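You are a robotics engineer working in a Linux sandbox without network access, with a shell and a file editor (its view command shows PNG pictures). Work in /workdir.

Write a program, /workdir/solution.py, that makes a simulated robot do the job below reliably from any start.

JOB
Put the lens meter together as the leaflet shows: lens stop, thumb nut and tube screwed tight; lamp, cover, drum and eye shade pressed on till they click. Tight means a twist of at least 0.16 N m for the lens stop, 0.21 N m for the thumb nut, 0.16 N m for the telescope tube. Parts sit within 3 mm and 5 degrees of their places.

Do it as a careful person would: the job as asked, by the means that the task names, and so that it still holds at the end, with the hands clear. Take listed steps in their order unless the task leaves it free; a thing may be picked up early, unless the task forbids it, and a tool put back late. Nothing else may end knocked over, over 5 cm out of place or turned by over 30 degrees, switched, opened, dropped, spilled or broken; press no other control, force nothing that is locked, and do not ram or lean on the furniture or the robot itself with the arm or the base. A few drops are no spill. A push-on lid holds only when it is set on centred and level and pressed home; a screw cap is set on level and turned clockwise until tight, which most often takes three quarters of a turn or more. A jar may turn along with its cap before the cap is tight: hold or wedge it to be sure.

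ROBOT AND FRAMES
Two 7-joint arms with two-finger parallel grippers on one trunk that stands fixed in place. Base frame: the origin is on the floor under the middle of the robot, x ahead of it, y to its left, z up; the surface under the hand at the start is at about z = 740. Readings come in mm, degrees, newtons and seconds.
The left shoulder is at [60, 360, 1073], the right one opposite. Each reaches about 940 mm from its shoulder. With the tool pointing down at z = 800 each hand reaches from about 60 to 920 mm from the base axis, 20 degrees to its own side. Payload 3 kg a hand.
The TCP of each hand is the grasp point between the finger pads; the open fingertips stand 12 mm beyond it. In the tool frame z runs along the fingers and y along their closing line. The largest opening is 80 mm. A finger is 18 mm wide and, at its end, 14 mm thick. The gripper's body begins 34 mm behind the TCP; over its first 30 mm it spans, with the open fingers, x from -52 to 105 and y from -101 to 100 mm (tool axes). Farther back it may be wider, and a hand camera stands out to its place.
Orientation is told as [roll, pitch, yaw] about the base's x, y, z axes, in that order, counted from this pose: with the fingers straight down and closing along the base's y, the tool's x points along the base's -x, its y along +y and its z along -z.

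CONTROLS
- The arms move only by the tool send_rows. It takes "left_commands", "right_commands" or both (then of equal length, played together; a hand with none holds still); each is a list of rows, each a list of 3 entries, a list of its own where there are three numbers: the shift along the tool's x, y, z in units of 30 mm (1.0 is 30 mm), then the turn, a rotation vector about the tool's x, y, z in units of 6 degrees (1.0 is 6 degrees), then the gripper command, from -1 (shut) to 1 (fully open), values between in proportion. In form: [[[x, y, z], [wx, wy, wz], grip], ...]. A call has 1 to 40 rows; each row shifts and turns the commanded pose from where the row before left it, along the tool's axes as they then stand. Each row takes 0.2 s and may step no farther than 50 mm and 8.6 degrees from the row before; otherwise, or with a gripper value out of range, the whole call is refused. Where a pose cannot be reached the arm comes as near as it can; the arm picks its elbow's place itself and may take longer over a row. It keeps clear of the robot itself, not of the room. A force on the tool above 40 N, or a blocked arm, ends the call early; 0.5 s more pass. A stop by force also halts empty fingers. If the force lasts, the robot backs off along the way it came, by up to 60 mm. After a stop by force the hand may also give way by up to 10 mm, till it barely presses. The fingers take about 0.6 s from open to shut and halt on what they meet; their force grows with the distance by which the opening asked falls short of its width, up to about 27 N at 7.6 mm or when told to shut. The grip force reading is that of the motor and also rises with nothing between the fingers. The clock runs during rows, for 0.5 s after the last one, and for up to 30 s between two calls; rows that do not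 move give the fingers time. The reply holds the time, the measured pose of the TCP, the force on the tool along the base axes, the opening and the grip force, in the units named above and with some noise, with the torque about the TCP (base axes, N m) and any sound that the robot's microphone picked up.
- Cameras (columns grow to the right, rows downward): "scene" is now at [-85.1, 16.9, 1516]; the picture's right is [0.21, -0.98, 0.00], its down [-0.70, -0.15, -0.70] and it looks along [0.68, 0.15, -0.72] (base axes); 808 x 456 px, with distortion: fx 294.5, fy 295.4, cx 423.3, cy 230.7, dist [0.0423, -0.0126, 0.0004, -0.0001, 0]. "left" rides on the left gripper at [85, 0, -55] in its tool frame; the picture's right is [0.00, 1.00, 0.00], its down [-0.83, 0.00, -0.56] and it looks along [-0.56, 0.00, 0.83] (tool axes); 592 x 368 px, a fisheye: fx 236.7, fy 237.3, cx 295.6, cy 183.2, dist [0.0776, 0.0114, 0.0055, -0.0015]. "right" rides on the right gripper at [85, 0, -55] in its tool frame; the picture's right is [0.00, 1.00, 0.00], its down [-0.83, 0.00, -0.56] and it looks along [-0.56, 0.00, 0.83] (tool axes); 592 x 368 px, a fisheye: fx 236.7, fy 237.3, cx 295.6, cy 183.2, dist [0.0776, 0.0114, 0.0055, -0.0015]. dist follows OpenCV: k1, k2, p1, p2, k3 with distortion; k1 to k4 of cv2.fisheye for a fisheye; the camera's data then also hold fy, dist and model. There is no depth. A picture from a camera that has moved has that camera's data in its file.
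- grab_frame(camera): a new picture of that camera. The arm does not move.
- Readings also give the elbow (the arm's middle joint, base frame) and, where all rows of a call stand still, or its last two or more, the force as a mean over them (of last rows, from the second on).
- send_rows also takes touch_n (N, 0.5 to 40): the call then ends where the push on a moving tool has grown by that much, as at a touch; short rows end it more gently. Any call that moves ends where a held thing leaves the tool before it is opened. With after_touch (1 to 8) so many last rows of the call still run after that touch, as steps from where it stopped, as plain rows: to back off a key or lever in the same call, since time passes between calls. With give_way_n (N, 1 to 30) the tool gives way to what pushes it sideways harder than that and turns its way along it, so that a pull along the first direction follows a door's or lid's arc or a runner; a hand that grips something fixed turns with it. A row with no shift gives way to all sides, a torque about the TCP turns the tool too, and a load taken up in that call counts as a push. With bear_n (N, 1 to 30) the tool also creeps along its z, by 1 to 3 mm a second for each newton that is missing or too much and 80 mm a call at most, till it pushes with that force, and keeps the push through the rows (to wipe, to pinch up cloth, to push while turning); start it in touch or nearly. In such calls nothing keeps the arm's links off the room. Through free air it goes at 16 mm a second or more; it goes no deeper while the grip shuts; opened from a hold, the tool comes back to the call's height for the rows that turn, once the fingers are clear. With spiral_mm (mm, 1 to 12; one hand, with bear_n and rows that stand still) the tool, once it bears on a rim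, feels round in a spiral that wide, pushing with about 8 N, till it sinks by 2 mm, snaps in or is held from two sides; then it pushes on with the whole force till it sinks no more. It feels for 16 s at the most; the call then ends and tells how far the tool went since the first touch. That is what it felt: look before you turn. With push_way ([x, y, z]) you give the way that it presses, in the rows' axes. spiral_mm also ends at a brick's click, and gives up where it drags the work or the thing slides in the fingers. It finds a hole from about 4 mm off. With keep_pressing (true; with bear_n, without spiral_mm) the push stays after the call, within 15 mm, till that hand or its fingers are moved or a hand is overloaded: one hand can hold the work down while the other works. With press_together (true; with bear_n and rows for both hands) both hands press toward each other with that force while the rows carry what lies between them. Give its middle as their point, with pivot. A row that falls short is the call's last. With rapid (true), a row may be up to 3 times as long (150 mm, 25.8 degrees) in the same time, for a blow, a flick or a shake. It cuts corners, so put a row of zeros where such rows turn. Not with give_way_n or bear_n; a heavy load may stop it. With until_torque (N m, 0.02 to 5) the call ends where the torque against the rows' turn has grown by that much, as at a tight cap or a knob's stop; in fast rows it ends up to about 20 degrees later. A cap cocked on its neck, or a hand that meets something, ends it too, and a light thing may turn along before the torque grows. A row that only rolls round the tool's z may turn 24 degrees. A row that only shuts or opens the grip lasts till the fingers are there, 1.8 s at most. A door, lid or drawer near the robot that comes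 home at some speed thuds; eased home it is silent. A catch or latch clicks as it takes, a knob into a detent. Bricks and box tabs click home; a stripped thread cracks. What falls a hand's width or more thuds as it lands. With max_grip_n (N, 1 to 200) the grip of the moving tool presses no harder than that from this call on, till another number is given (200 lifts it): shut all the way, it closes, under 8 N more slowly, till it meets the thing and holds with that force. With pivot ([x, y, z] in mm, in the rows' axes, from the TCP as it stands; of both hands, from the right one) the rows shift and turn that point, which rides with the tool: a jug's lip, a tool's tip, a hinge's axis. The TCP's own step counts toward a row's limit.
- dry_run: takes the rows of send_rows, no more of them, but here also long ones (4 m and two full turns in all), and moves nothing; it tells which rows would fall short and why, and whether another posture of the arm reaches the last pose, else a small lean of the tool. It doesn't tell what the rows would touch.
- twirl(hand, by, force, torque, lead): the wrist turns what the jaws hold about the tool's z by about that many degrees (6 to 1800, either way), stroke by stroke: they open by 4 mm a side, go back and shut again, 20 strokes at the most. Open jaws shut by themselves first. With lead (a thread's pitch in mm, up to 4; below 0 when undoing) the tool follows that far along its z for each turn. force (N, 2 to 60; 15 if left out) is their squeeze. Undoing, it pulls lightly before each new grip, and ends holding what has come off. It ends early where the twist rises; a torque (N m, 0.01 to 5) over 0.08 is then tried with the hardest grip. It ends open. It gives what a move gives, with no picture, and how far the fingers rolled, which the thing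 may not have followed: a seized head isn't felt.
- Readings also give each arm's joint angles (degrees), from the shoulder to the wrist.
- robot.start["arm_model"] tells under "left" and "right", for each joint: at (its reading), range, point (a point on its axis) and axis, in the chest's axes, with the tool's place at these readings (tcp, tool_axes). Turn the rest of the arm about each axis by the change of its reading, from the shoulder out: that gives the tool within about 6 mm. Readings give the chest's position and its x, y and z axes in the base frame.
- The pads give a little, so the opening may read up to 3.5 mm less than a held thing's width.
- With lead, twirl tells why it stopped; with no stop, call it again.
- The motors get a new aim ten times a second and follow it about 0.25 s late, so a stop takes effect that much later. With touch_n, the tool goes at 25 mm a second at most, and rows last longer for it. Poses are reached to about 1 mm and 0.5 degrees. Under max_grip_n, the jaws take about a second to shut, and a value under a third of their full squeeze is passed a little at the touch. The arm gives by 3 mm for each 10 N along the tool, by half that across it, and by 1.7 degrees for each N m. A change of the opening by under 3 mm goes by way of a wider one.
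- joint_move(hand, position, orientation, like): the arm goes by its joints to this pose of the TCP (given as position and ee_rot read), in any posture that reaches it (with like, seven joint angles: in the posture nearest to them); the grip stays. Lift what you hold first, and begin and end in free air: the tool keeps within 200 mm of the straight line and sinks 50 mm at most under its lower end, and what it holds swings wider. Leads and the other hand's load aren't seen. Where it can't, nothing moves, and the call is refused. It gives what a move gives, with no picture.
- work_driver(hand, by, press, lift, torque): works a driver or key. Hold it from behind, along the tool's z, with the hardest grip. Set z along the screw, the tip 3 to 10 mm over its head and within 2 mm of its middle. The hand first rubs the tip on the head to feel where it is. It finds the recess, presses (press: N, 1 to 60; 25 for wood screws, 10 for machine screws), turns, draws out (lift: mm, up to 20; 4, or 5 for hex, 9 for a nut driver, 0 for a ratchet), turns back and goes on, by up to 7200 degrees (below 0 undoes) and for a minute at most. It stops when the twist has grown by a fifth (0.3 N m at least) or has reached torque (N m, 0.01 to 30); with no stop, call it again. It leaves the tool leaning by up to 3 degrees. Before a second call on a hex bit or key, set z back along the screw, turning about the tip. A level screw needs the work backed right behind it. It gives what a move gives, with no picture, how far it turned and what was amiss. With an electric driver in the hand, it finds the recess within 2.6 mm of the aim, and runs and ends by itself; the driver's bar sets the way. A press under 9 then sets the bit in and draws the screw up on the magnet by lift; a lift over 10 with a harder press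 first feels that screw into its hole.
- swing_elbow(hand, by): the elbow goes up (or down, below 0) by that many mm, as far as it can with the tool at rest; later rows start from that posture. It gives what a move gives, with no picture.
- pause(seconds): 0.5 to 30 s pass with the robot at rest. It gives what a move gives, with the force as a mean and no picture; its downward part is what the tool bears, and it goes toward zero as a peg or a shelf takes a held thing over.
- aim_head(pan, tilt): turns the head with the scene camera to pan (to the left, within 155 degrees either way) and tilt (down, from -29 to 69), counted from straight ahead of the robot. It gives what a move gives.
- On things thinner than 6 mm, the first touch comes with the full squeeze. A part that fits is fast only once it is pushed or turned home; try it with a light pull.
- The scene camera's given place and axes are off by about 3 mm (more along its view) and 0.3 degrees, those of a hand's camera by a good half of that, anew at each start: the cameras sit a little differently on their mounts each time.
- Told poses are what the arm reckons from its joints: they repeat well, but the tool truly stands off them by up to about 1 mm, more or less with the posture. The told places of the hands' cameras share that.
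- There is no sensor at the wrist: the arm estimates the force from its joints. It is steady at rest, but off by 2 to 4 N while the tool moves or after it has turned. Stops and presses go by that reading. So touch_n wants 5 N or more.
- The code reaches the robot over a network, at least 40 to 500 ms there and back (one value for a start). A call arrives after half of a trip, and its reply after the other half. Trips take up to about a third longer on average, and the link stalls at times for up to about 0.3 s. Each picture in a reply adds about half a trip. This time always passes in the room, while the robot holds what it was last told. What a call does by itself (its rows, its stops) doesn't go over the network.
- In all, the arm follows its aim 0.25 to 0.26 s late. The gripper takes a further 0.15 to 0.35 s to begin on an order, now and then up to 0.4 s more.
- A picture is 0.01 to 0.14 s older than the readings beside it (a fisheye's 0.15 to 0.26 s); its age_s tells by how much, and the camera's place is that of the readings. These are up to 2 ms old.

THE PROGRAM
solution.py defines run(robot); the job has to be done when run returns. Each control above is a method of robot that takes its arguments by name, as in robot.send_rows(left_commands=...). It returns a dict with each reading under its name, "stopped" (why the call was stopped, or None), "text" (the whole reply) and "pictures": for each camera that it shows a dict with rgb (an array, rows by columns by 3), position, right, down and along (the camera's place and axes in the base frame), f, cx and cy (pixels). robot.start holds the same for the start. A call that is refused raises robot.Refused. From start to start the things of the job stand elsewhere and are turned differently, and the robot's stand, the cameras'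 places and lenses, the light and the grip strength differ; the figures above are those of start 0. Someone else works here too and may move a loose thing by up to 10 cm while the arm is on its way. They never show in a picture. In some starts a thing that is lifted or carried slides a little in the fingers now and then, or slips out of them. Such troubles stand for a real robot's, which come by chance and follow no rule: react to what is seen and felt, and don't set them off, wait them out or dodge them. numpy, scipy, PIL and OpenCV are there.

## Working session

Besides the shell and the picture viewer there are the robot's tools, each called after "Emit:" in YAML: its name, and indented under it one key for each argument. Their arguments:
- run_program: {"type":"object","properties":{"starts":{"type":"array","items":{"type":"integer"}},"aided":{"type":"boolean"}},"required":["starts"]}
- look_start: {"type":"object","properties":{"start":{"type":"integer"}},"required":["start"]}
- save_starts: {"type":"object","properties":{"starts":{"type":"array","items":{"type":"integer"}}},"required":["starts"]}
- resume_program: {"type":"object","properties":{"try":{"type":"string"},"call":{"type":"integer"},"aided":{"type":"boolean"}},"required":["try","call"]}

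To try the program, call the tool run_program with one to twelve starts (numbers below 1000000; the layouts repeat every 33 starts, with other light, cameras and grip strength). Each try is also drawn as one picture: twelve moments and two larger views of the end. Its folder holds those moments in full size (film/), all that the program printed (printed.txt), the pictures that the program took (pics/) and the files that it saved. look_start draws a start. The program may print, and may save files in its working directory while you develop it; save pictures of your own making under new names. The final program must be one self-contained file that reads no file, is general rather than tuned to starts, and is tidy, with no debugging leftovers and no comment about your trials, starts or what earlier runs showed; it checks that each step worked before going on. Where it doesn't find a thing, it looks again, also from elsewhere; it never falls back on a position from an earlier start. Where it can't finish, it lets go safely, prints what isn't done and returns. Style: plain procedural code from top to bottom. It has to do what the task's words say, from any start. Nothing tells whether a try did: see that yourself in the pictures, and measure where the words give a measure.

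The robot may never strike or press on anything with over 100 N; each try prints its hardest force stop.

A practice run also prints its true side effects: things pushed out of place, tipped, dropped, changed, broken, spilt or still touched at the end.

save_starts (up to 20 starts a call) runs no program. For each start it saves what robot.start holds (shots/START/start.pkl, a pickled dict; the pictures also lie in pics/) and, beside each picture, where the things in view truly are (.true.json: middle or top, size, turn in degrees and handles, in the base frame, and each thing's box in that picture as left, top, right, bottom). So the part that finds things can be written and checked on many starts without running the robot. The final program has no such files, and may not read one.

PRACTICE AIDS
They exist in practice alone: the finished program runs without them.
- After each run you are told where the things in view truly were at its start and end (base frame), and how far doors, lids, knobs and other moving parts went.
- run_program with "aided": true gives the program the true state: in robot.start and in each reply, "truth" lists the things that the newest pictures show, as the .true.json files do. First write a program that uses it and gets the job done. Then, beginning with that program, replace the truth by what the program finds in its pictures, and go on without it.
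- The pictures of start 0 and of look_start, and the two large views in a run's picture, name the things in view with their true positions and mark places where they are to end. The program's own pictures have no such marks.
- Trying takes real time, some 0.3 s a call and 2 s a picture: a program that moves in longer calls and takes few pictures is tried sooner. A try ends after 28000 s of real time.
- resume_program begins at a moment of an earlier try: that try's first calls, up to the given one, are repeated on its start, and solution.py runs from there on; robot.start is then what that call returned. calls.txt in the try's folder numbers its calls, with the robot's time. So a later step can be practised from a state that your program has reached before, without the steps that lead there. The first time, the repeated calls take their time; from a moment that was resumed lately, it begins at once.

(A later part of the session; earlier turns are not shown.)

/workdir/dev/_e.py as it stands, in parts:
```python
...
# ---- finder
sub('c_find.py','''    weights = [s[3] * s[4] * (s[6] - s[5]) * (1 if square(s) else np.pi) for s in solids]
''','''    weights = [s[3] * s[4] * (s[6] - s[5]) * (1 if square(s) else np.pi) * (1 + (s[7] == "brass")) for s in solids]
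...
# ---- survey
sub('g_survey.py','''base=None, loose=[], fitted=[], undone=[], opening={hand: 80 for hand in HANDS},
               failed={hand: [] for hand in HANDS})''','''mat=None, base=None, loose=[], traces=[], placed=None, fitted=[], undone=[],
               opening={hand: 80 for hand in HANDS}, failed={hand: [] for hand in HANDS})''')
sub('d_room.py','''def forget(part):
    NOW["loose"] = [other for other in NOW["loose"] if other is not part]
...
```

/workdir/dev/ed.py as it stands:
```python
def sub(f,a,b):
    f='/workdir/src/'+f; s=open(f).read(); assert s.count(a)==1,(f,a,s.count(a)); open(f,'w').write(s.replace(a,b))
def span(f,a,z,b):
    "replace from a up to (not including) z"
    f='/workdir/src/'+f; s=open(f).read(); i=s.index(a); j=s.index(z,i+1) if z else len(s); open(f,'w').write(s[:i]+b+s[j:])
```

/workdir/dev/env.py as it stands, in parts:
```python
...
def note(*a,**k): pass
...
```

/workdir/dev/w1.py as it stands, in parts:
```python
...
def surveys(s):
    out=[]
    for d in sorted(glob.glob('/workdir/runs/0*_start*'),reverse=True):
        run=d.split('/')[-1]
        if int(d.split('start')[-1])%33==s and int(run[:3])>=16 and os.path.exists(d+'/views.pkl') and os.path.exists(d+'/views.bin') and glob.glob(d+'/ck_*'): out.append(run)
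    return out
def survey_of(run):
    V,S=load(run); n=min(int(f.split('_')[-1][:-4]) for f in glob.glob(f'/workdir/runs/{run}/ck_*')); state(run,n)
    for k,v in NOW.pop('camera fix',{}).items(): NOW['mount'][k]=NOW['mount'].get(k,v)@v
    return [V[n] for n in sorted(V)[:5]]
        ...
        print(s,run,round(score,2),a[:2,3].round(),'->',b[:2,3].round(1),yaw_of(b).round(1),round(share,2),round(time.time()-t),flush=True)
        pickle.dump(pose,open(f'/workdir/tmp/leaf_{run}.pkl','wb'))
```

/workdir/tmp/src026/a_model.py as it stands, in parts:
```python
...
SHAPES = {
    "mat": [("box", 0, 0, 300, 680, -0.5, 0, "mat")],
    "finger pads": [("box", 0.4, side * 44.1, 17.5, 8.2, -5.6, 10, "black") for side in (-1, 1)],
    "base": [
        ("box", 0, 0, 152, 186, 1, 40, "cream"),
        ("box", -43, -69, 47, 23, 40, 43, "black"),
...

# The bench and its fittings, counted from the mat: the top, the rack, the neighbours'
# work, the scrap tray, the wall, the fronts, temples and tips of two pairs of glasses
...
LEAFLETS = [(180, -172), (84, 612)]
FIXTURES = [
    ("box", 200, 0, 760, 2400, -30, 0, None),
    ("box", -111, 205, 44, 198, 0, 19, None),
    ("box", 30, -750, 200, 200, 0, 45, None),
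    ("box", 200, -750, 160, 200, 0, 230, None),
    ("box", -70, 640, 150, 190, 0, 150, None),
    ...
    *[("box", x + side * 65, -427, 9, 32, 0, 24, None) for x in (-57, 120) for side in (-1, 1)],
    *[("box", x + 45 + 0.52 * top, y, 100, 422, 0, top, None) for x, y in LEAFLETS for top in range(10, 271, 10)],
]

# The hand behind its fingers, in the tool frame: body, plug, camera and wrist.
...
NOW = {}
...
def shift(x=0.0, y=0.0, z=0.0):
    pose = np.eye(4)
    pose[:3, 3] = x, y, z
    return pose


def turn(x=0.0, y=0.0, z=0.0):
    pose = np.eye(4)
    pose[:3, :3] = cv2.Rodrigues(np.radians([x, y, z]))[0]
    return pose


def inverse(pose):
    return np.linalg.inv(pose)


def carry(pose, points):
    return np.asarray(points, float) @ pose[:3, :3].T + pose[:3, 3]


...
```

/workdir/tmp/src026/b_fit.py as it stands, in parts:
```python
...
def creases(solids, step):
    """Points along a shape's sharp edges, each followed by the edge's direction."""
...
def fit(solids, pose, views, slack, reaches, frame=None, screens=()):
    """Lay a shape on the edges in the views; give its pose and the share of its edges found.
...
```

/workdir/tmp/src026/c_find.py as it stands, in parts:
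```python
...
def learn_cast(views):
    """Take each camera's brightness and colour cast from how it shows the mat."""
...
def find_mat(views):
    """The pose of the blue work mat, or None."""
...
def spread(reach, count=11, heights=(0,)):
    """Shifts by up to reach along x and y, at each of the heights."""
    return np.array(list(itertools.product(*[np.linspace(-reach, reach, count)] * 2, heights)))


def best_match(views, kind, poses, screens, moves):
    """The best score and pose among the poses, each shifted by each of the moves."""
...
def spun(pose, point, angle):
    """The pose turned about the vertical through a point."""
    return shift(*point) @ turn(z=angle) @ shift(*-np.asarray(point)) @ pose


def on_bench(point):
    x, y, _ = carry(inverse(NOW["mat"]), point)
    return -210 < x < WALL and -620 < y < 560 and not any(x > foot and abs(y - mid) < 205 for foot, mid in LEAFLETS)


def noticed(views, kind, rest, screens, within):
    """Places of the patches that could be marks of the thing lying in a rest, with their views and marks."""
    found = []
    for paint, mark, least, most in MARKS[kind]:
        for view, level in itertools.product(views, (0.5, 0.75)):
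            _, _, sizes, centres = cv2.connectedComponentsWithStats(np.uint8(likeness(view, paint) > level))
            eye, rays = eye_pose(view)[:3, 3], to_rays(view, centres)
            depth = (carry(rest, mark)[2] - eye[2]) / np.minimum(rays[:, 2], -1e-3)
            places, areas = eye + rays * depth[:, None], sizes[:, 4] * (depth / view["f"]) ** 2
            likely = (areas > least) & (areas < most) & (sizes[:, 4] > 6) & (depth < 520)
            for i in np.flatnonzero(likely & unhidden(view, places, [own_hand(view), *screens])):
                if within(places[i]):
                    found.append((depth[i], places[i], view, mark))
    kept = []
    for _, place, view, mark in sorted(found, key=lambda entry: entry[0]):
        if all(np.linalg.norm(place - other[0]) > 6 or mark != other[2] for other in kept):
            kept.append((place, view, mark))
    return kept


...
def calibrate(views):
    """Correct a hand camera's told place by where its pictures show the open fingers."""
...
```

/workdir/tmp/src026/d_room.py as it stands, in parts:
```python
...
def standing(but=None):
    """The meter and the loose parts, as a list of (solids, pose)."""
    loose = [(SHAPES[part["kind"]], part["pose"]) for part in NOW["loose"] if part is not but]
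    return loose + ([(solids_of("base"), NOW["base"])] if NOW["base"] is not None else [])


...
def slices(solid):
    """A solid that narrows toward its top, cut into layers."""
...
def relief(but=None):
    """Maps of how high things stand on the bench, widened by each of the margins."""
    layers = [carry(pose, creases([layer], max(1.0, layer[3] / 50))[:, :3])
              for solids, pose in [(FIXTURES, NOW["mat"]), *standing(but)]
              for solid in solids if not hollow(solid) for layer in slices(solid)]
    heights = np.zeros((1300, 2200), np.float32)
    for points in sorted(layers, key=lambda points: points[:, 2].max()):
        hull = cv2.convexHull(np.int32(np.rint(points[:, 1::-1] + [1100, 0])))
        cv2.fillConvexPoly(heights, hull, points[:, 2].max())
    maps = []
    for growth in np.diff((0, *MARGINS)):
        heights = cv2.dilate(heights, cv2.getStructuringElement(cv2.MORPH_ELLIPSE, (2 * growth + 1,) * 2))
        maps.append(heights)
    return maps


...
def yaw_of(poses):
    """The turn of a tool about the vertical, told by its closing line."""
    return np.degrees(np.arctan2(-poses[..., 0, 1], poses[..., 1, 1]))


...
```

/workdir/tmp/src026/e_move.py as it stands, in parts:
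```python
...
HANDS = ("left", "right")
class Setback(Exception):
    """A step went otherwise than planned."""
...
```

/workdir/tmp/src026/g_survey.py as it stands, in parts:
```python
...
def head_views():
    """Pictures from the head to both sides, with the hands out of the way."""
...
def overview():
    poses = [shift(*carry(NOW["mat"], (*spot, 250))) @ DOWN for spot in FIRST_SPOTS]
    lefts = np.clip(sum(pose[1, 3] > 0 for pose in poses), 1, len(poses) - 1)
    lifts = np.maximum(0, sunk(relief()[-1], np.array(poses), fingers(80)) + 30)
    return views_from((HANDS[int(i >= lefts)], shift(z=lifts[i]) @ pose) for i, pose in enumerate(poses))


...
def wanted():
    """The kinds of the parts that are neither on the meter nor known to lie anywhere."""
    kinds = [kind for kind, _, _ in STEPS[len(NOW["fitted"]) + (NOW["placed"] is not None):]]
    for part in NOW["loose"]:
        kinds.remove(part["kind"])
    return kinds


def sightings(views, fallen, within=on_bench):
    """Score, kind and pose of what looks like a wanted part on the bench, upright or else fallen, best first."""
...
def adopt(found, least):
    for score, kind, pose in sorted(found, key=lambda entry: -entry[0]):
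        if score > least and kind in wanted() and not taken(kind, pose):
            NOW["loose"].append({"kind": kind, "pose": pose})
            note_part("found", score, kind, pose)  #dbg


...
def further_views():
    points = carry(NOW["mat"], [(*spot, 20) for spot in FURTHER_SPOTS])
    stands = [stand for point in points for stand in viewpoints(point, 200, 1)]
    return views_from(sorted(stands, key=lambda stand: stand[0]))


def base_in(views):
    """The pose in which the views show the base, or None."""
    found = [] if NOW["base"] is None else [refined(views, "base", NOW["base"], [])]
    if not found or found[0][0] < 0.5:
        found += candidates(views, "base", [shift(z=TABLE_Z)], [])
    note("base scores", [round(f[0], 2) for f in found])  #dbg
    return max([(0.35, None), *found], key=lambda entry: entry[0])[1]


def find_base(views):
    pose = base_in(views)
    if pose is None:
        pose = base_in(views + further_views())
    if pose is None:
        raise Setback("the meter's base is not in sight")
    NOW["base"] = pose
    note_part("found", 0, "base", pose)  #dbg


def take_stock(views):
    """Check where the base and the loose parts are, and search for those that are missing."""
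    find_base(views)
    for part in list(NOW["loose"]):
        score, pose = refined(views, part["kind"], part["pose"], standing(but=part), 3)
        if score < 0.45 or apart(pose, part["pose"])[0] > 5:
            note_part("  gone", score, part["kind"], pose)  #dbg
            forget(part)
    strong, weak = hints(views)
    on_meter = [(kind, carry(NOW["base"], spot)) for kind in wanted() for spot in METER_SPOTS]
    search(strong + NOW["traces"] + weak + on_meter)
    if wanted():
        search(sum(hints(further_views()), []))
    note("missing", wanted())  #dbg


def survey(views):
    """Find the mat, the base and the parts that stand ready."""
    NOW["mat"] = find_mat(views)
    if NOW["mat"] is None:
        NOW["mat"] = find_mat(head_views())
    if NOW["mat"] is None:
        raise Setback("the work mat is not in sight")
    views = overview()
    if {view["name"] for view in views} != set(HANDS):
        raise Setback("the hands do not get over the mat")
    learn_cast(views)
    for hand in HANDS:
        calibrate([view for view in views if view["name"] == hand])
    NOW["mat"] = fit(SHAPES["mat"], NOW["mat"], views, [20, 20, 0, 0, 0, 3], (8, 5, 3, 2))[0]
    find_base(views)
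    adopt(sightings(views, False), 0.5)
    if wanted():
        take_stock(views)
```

View /workdir/tmp/a.png

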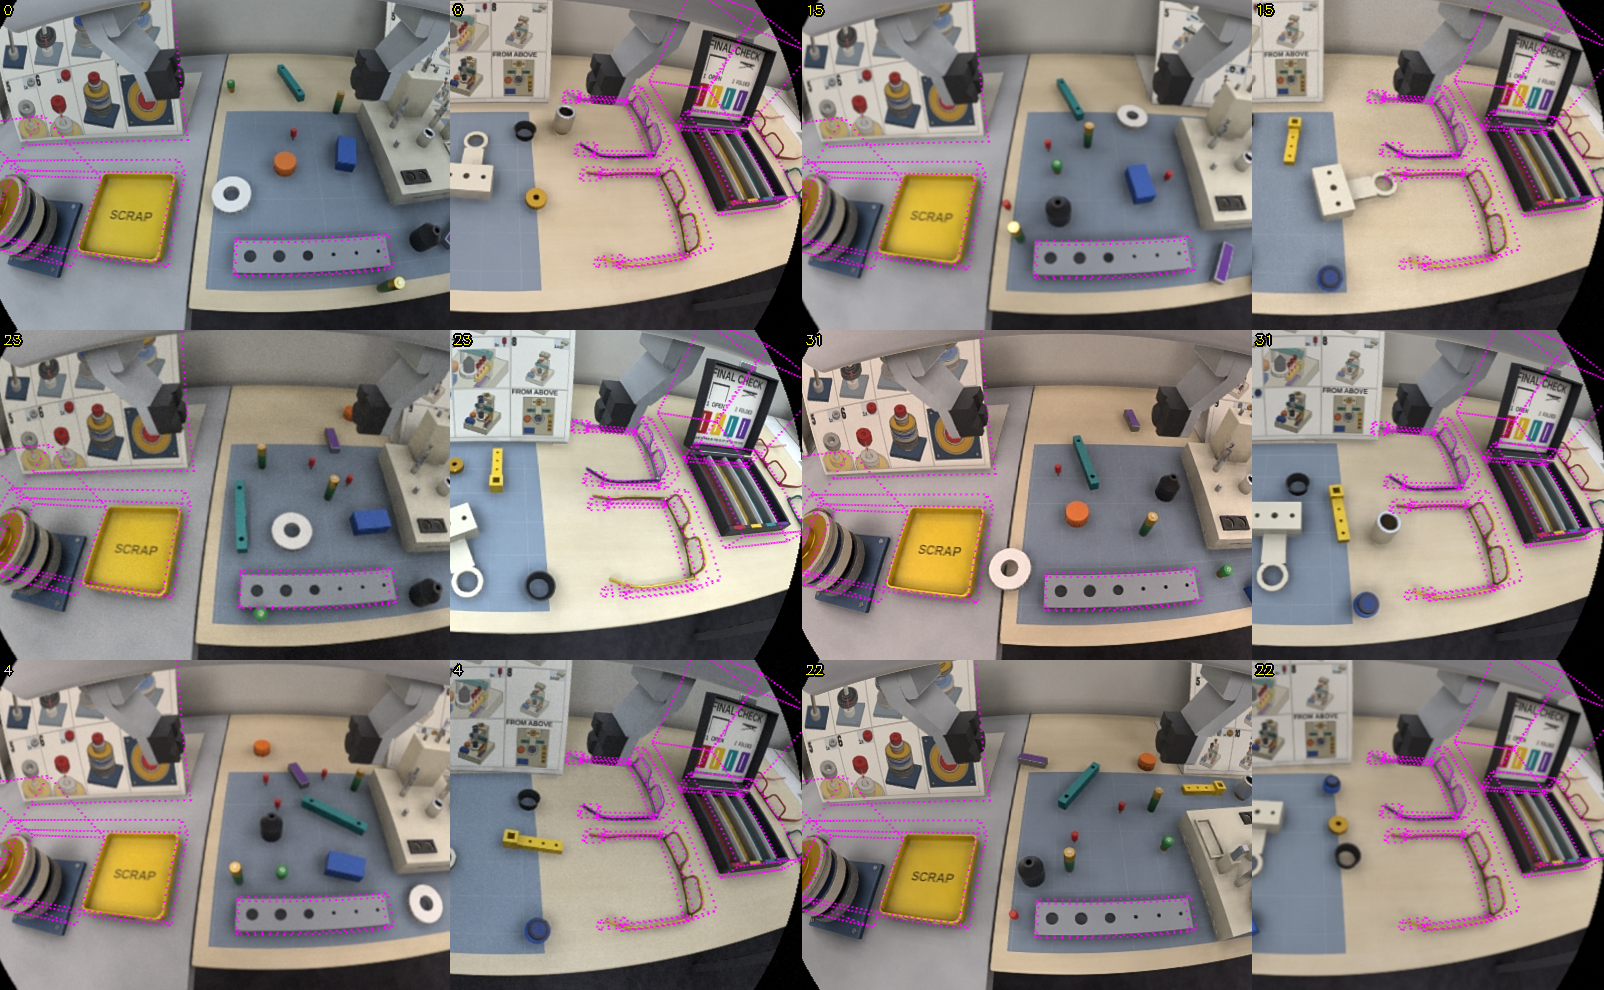

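```bash
cd /workdir && cat > dev/_t.py <<'EOF'
from ed import *
sub('a_model.py','''    "finger pads": [''','''    "leaflet": [("box", 1, 0, 2, 421, 0, 297, "cream")],
    "finger pads": [''')
span('a_model.py','# The bench and its fittings','FIXTURES = [','''# The room that a leaning leaflet takes up on its stand, as a flight of steps behind its foot.
STAND = [("box", 45 + 0.52 * top, 0, 100, 422, 0, top, None) for top in range(10, 271, 10)]

# The bench and its fittings, counted from the mat: the top, the rack, the neighbours'
# work, the scrap tray, the wall, and the fronts, temples and tips of two pairs of glasses.
WALL = 374
''')
sub('a_model.py','''    *[("box", x + 45 + 0.52 * top, y, 100, 422, 0, top, None) for x, y in LEAFLETS for top in range(10, 271, 10)],
]
''',''']

# About where the meter's leaflet and the neighbours' one stand, counted from the mat.
LEAFLETS = [(165, -171), (84, 612)]
''')
span('c_find.py','def on_bench(','def noticed','''def on_bench(point):
    x, y, _ = carry(inverse(NOW["mat"]), point)
    behind = [carry(inverse(foot), point) for foot in NOW["leaflets"]]
    return -210 < x < WALL and -620 < y < 560 and not any(back > 0 and abs(side) < 205 for back, side, _ in behind)


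''')
sub('d_room.py','''    layers = [carry(pose, creases([layer], max(1.0, layer[3] / 50))[:, :3])
              for solids, pose in [(FIXTURES, NOW["mat"]), *standing(but)]
              for solid in solids if not hollow(solid) for layer in slices(solid)]
''','''    things = [(FIXTURES, NOW["mat"]), *[(STAND, foot) for foot in NOW["leaflets"]], *standing(but)]
    layers = [carry(pose, creases([layer], max(1.0, layer[3] / 50))[:, :3])
              for solids, pose in things for solid in solids if not hollow(solid) for layer in slices(solid)]
''')
sub('g_survey.py','''def base_in(views)''','''def leaflet_in(views):
    """The pose in which the views show the foot of the meter's leaflet, or None."""
    pose = NOW["leaflets"][0] @ turn(y=27)
    for moves, yaws in (spread(75, 51), range(-8, 9, 2)), (spread(8, 17), np.arange(-1.5, 1.6, 0.5)):
        score, pose = best_match(views, "leaflet", [spun(pose, pose[:3, 3], yaw) for yaw in yaws], standing(), moves)
    pose = fit(SHAPES["leaflet"], pose, views, [5, 5, 0, 0, 0, 2], (3, 2, 1.5), screens=standing())[0]
    note("leaflet", round(score, 2), (inverse(NOW["mat"]) @ pose)[:2, 3], (yaw_of(pose) - yaw_of(NOW["mat"])).round(1))  #dbg
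    return pose @ turn(y=-27) if score > 0.35 else None


def base_in(views)''')
span('g_survey.py','def find_base(','def take_stock','''def locate(name, finder, views):
    """The pose that a finder gives for the views, or else for these and further ones."""
    pose = finder(views)
    if pose is None:
        pose = finder(views + further_views())
    if pose is None:
        raise Setback(f"the {name} is not in sight")
    return pose


''')
sub('g_survey.py','''missing."""
    find_base(views)
''','''missing."""
    NOW["base"] = locate("base", base_in, views)
''')
span('g_survey.py','def survey(views)',None,'''def note_mat(pose):
    NOW.update(mat=pose, leaflets=[pose @ shift(*foot) for foot in LEAFLETS])


def survey(views):
    """Find the mat, the base, the leaflet and the parts that stand ready."""
    mat = find_mat(views)
    if mat is None:
        mat = find_mat(head_views())
    if mat is None:
        raise Setback("the work mat is not in sight")
    note_mat(mat)
    views = overview()
    if {view["name"] for view in views} != set(HANDS):
        raise Setback("the hands do not get over the mat")
    learn_cast(views)
    for hand in HANDS:
        calibrate([view for view in views if view["name"] == hand])
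    note_mat(fit(SHAPES["mat"], mat, views, [20, 20, 0, 0, 0, 3], (8, 5, 3, 2))[0])
    NOW["base"] = locate("base", base_in, views)
    NOW["leaflets"][0] = locate("leaflet", leaflet_in, views)
    adopt(sightings(views, False), 0.5)
    if wanted():
        take_stock(views)
''')
EOF
cd dev && python _t.py && sed -n 1,16p env.py | cut -c1-200 && cat > w2.py <<'EOF'
from w1 import *
out={}
for s in map(int,sys.argv[1:]):
    for run in surveys(s)[:3]:
        vs=survey_of(run); M=NOW['mat']; t=time.time(); NOW['loose']=[]
        M2,sh=fit(SHAPES['mat'],M,vs,[20,20,0,0,0,3],(12,8,8,5,5,3,2,2),screens=standing())
        note_mat(M); pose=leaflet_in(vs); b=inverse(M)@pose
        sc=best_match(vs,'leaflet',[pose@turn(y=27)],standing(),spread(1,3))[0]
        print(s,run.replace('_start','_'),round(sc,2),b[:2,3].round().astype(int),yaw_of(b).round(1),'mat',yaw_of(M).round(1),yaw_of(M2).round(1),(M2-M)[:2,3].round().astype(int),round(time.time()-t),flush=True)
        pickle.dump(pose,open(f'/workdir/tmp/leaf_{run}.pkl','wb'))
EOF
(OMP_NUM_THREADS=1 python w2.py $(seq 0 2 32) > ../tmp/e.txt 2>&1 & OMP_NUM_THREADS=1 python w2.py $(seq 1 2 31) > ../tmp/o.txt 2>&1; wait); sort -n ../tmp/e.txt ../tmp/o.txt | grep -v '^leaflet' > ../tmp/all.txt; wc -l ../tmp/all.txt; awk '{print $3}' ../tmp/all.txt | sort -n | head -4; grep -v '\[ 1\(79\|80\|81\) -17[012]\]' ../tmp/all.txt | paste - -
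```

```text
import glob, pickle, json, sys, os, time
for _f in sorted(glob.glob('/workdir/src/[a-z]_*.py')): exec(compile(open(_f).read(), _f, 'exec'))
np.set_printoptions(precision=2, suppress=True, linewidth=170)
def grid(ims, n):
    h=max(i.shape[0] for i in ims); w=max(i.shape[1] for i in ims)
    ims=[cv2.copyMakeBorder(np.ascontiguousarray(i),0,h-i.shape[0],0,w-i.shape[1],cv2.BORDER_CONSTANT) for i in ims]
    while len(ims)%n: ims.append(np.zeros_like(ims[0]))
    return np.vstack([np.hstack(ims[i:i+n]) for i in range(0,len(ims),n)])
def lab(im,t):
    im=np.ascontiguousarray(im); cv2.putText(im,str(t),(3,14),0,0.45,(0,0,0),3); cv2.putText(im,str(t),(3,14),0,0.45,(0,255,255),1); return im
def rd(r,h):
    T=shift(*r[h+'_position']); T[:3,:3]=Rotation.from_euler('xyz',r[h+'_ee_rot'],degrees=True).as_matrix(); return T@DOWN
KIND={'meter base':'base','battery':'battery','axis wheel':'wheel','marker pad':'pad','lens table':'table','marker arm':'arm','marker pin':'pin','telescope bridge':'bridge','eyepiece':'eyepiece','batt
def true_pose(t):
    k=KIND[t['name']]
    return k, shift(t['centre'][0],t['centre'][1],t['foot_top_z'][0])@turn(z=t['yaw'])@shift(0,{'arm':33,'bridge':38.5}.get(k,0))
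79 ../tmp/all.txt
0.55
0.56
0.56
0.57
1 016_1 0.57 [ 175 -150] -1.6 mat 0.0 -0.0 [-1  0] 1	1 023_34 0.56 [ 175 -151] -1.4 mat 0.1 0.1 [0 0] 1
4 020_4 0.64 [ 162 -188] -2.8 mat 0.1 0.0 [0 0] 1	4 022_4 0.64 [ 162 -188] -2.6 mat 0.0 -0.0 [0 0] 1
4 024_70 0.68 [ 161 -188] -2.9 mat 0.0 0.0 [0 0] 1	6 016_6 0.68 [ 161 -187] 1.4 mat 0.0 0.0 [0 0] 1
6 023_39 0.65 [ 160 -187] 1.4 mat -0.1 -0.0 [-1  0] 1	10 016_10 0.65 [ 162 -157] -0.7 mat 0.1 0.0 [-1  0] 1
10 023_43 0.65 [ 162 -157] -0.8 mat -0.1 -0.0 [0 0] 1	12 019_12 0.64 [ 180 -158] 0.8 mat -0.1 -0.1 [0 0] 1
12 020_12 0.63 [ 181 -158] 0.8 mat -0.1 -0.1 [0 0] 1	12 024_78 0.63 [ 180 -157] 1.0 mat -0.1 -0.1 [0 0] 1
15 018_15 0.64 [ 182 -111] -0.1 mat 0.0 0.0 [0 0] 1	15 023_48 0.61 [ 182 -111] -0.1 mat 0.0 0.0 [0 0] 1
18 026_117 0.55 [ 170 -168] 1.0 mat 0.2 0.2 [0 0] 1	19 019_19 0.66 [ 161 -206] -1.0 mat -0.1 -0.1 [0 0] 1
19 022_19 0.66 [ 162 -205] -1.0 mat -0.1 -0.1 [0 0] 1	19 024_85 0.61 [ 154 -207] 1.5 mat 0.1 0.0 [0 0] 1
22 019_22 0.65 [ 168 -168] 3.6 mat -0.0 -0.0 [0 0] 2	22 026_121 0.64 [ 168 -168] 3.5 mat -0.2 -0.2 [0 0] 1
23 020_23 0.69 [ 147 -189] 1.3 mat -1.1 -0.1 [2 0] 2	27 020_27 0.65 [ 165 -153] -1.4 mat -0.1 -0.0 [0 0] 1
27 026_126 0.66 [ 163 -153] -1.3 mat 0.1 0.1 [0 0] 1	28 019_28 0.57 [ 169 -184] -0.5 mat 0.0 0.1 [0 0] 1
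28 026_127 0.63 [ 178 -185] -0.9 mat -0.1 -0.1 [0 0] 1	29 016_29 0.6 [ 178 -145] 0.4 mat -0.1 -0.1 [0 0] 1
29 024_95 0.6 [ 177 -145] 0.1 mat 0.0 0.0 [0 0] 1	29 026_128 0.57 [ 179 -145] 0.3 mat 0.1 0.1 [0 0] 1
30 016_30 0.65 [ 168 -197] 1.7 mat -0.1 -0.1 [0 0] 1	30 024_96 0.67 [ 167 -198] 1.7 mat -0.0 0.0 [0 0] 1
30 026_129 0.66 [ 168 -198] 2.2 mat -0.0 -0.0 [-1  0] 1	31 019_31 0.67 [ 162 -210] 0.8 mat 0.1 0.1 [0 0] 1
31 020_31 0.67 [ 162 -210] 0.9 mat 0.1 0.1 [0 0] 1	32 020_32 0.63 [ 172 -152] -1.1 mat -0.1 -0.1 [0 0] 1
```

```bash
cd /workdir && wc -l src/* && ls dev tmp | head -150
```

```text
  187 src/a_model.py
  233 src/b_fit.py
  372 src/c_find.py
  176 src/d_room.py
  216 src/e_move.py
  244 src/f_plan.py
  231 src/g_survey.py
  413 src/h_job.py
 2072 total
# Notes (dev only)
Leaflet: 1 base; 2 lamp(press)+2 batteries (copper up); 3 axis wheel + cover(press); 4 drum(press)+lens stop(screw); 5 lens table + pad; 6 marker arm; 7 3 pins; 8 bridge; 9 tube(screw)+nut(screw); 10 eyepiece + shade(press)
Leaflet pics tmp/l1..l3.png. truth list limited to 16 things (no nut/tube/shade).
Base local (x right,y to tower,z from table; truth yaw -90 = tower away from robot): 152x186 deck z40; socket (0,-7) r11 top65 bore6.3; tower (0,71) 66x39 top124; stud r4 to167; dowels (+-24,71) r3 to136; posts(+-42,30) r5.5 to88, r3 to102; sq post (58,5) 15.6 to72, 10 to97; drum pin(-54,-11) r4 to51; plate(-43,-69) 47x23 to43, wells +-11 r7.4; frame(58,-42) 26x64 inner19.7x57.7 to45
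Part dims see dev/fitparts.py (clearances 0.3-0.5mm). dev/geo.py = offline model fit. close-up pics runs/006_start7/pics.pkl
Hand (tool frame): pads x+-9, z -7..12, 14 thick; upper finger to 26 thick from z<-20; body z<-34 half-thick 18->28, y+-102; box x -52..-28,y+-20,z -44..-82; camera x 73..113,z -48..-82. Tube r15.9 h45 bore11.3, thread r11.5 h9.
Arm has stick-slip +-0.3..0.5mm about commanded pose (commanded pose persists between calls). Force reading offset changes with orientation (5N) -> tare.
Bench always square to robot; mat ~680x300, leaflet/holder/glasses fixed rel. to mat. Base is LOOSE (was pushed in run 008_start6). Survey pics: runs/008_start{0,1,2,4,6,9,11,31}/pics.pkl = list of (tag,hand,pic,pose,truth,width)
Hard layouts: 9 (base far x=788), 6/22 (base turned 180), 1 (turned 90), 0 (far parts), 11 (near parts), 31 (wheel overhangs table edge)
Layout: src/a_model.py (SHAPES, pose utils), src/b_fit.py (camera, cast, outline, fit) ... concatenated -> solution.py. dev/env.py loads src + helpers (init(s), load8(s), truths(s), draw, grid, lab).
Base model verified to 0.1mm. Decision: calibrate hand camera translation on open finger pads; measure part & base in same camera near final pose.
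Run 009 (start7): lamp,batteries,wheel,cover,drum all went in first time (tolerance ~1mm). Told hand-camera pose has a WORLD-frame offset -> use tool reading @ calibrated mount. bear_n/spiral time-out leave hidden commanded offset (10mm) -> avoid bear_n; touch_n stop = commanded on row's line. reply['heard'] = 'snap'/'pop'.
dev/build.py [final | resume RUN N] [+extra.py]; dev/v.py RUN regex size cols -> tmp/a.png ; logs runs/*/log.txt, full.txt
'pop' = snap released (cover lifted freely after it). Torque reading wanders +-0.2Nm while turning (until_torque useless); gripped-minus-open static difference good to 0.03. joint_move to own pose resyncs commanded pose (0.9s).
Stop: lead 2mm, rests at z58.5, home z53 after ~1050deg; 12N grip slips at ~0.27Nm. Table OK at first go. Fingertip press 6N gave 'snap' on cover.
Planner NONE cases (hand body vs base/leaflet): 5,6,11,12,18,20,22,25,29 arm; 8,14 pad; 10 cover; 11 drum; 21 battery/table; 24,25,29 pin; 29,30 table; 25 eyepiece (dev/t8.py S.. ; dev/t11.py S:kind draws). Ideas: shallow grips, skewed grips, roll, push, move base.
dev:
_e.py
_t.py
build.py
c.py
cases.py
debug.py
drop.py
ed.py
env.py
f2.py
f3.py
f4.py
fitbase.py
fitparts.py
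geo.py
h1.py
ins.py
last.py
lib0.py
lint.py
mkcases.py
mock.py
mv0.py
n1.py
np1.py
p1.py
pics.py
q.py
show.py
sl.py
sum.sh
t1.py
t10.py
t11.py
t12.py
t13.py
t14.py
t15.py
t2.py
t3.py
t4.py
t5.py
t6.py
t7.py
t8.py
t9.py
u1.py
u2.py
u3.py
u5.py
u6.py
u7.py
v.py
w1.py
w2.py
x1.py
x2.py
x3.py
x4.py
x5.py
x6.py
x7.py
x8.py

tmp:
a.png
all.txt
b.png
base.pkl
base2.pkl
bg.txt
cases.pkl
col.pkl
e.txt
final025.py
h1_0.pkl
h1_1.pkl
h2_0.pkl
h2_1.pkl
holds.pkl
l1.png
l2.png
l3.png
leaf.py
leaf_016_start0.pkl
leaf_016_start1.pkl
leaf_016_start10.pkl
leaf_016_start29.pkl
leaf_016_start30.pkl
leaf_016_start5.pkl
leaf_016_start6.pkl
leaf_016_start8.pkl
leaf_016_start9.pkl
leaf_018_start13.pkl
leaf_018_start15.pkl
leaf_018_start16.pkl
leaf_018_start18.pkl
leaf_018_start2.pkl
leaf_018_start3.pkl
leaf_018_start7.pkl
leaf_019_start12.pkl
leaf_019_start17.pkl
leaf_019_start19.pkl
leaf_019_start2.pkl
leaf_019_start22.pkl
leaf_019_start28.pkl
leaf_019_start3.pkl
leaf_019_start31.pkl
leaf_019_start9.pkl
leaf_020_start11.pkl
leaf_020_start12.pkl
leaf_020_start20.pkl
leaf_020_start21.pkl
leaf_020_start23.pkl
leaf_020_start24.pkl
leaf_020_start25.pkl
leaf_020_start26.pkl
leaf_020_start27.pkl
leaf_020_start31.pkl
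leaf_020_start32.pkl
leaf_020_start4.pkl
leaf_022_start14.pkl
leaf_022_start17.pkl
leaf_022_start19.pkl
leaf_022_start20.pkl
leaf_022_start26.pkl
leaf_022_start4.pkl
leaf_023_start33.pkl
leaf_023_start34.pkl
leaf_023_start38.pkl
leaf_023_start39.pkl
leaf_023_start40.pkl
leaf_023_start41.pkl
leaf_023_start42.pkl
leaf_023_start43.pkl
leaf_023_start46.pkl
leaf_023_start48.pkl
leaf_023_start49.pkl
leaf_023_start51.pkl
leaf_024_start68.pkl
leaf_024_start69.pkl
leaf_024_start70.pkl
leaf_024_start77.pkl
leaf_024_start78.pkl
leaf_024_start80.pkl
leaf_024_start83.pkl
leaf_024_start85.pkl
leaf_024_start87.pkl
leaf_024_start91.pkl
```

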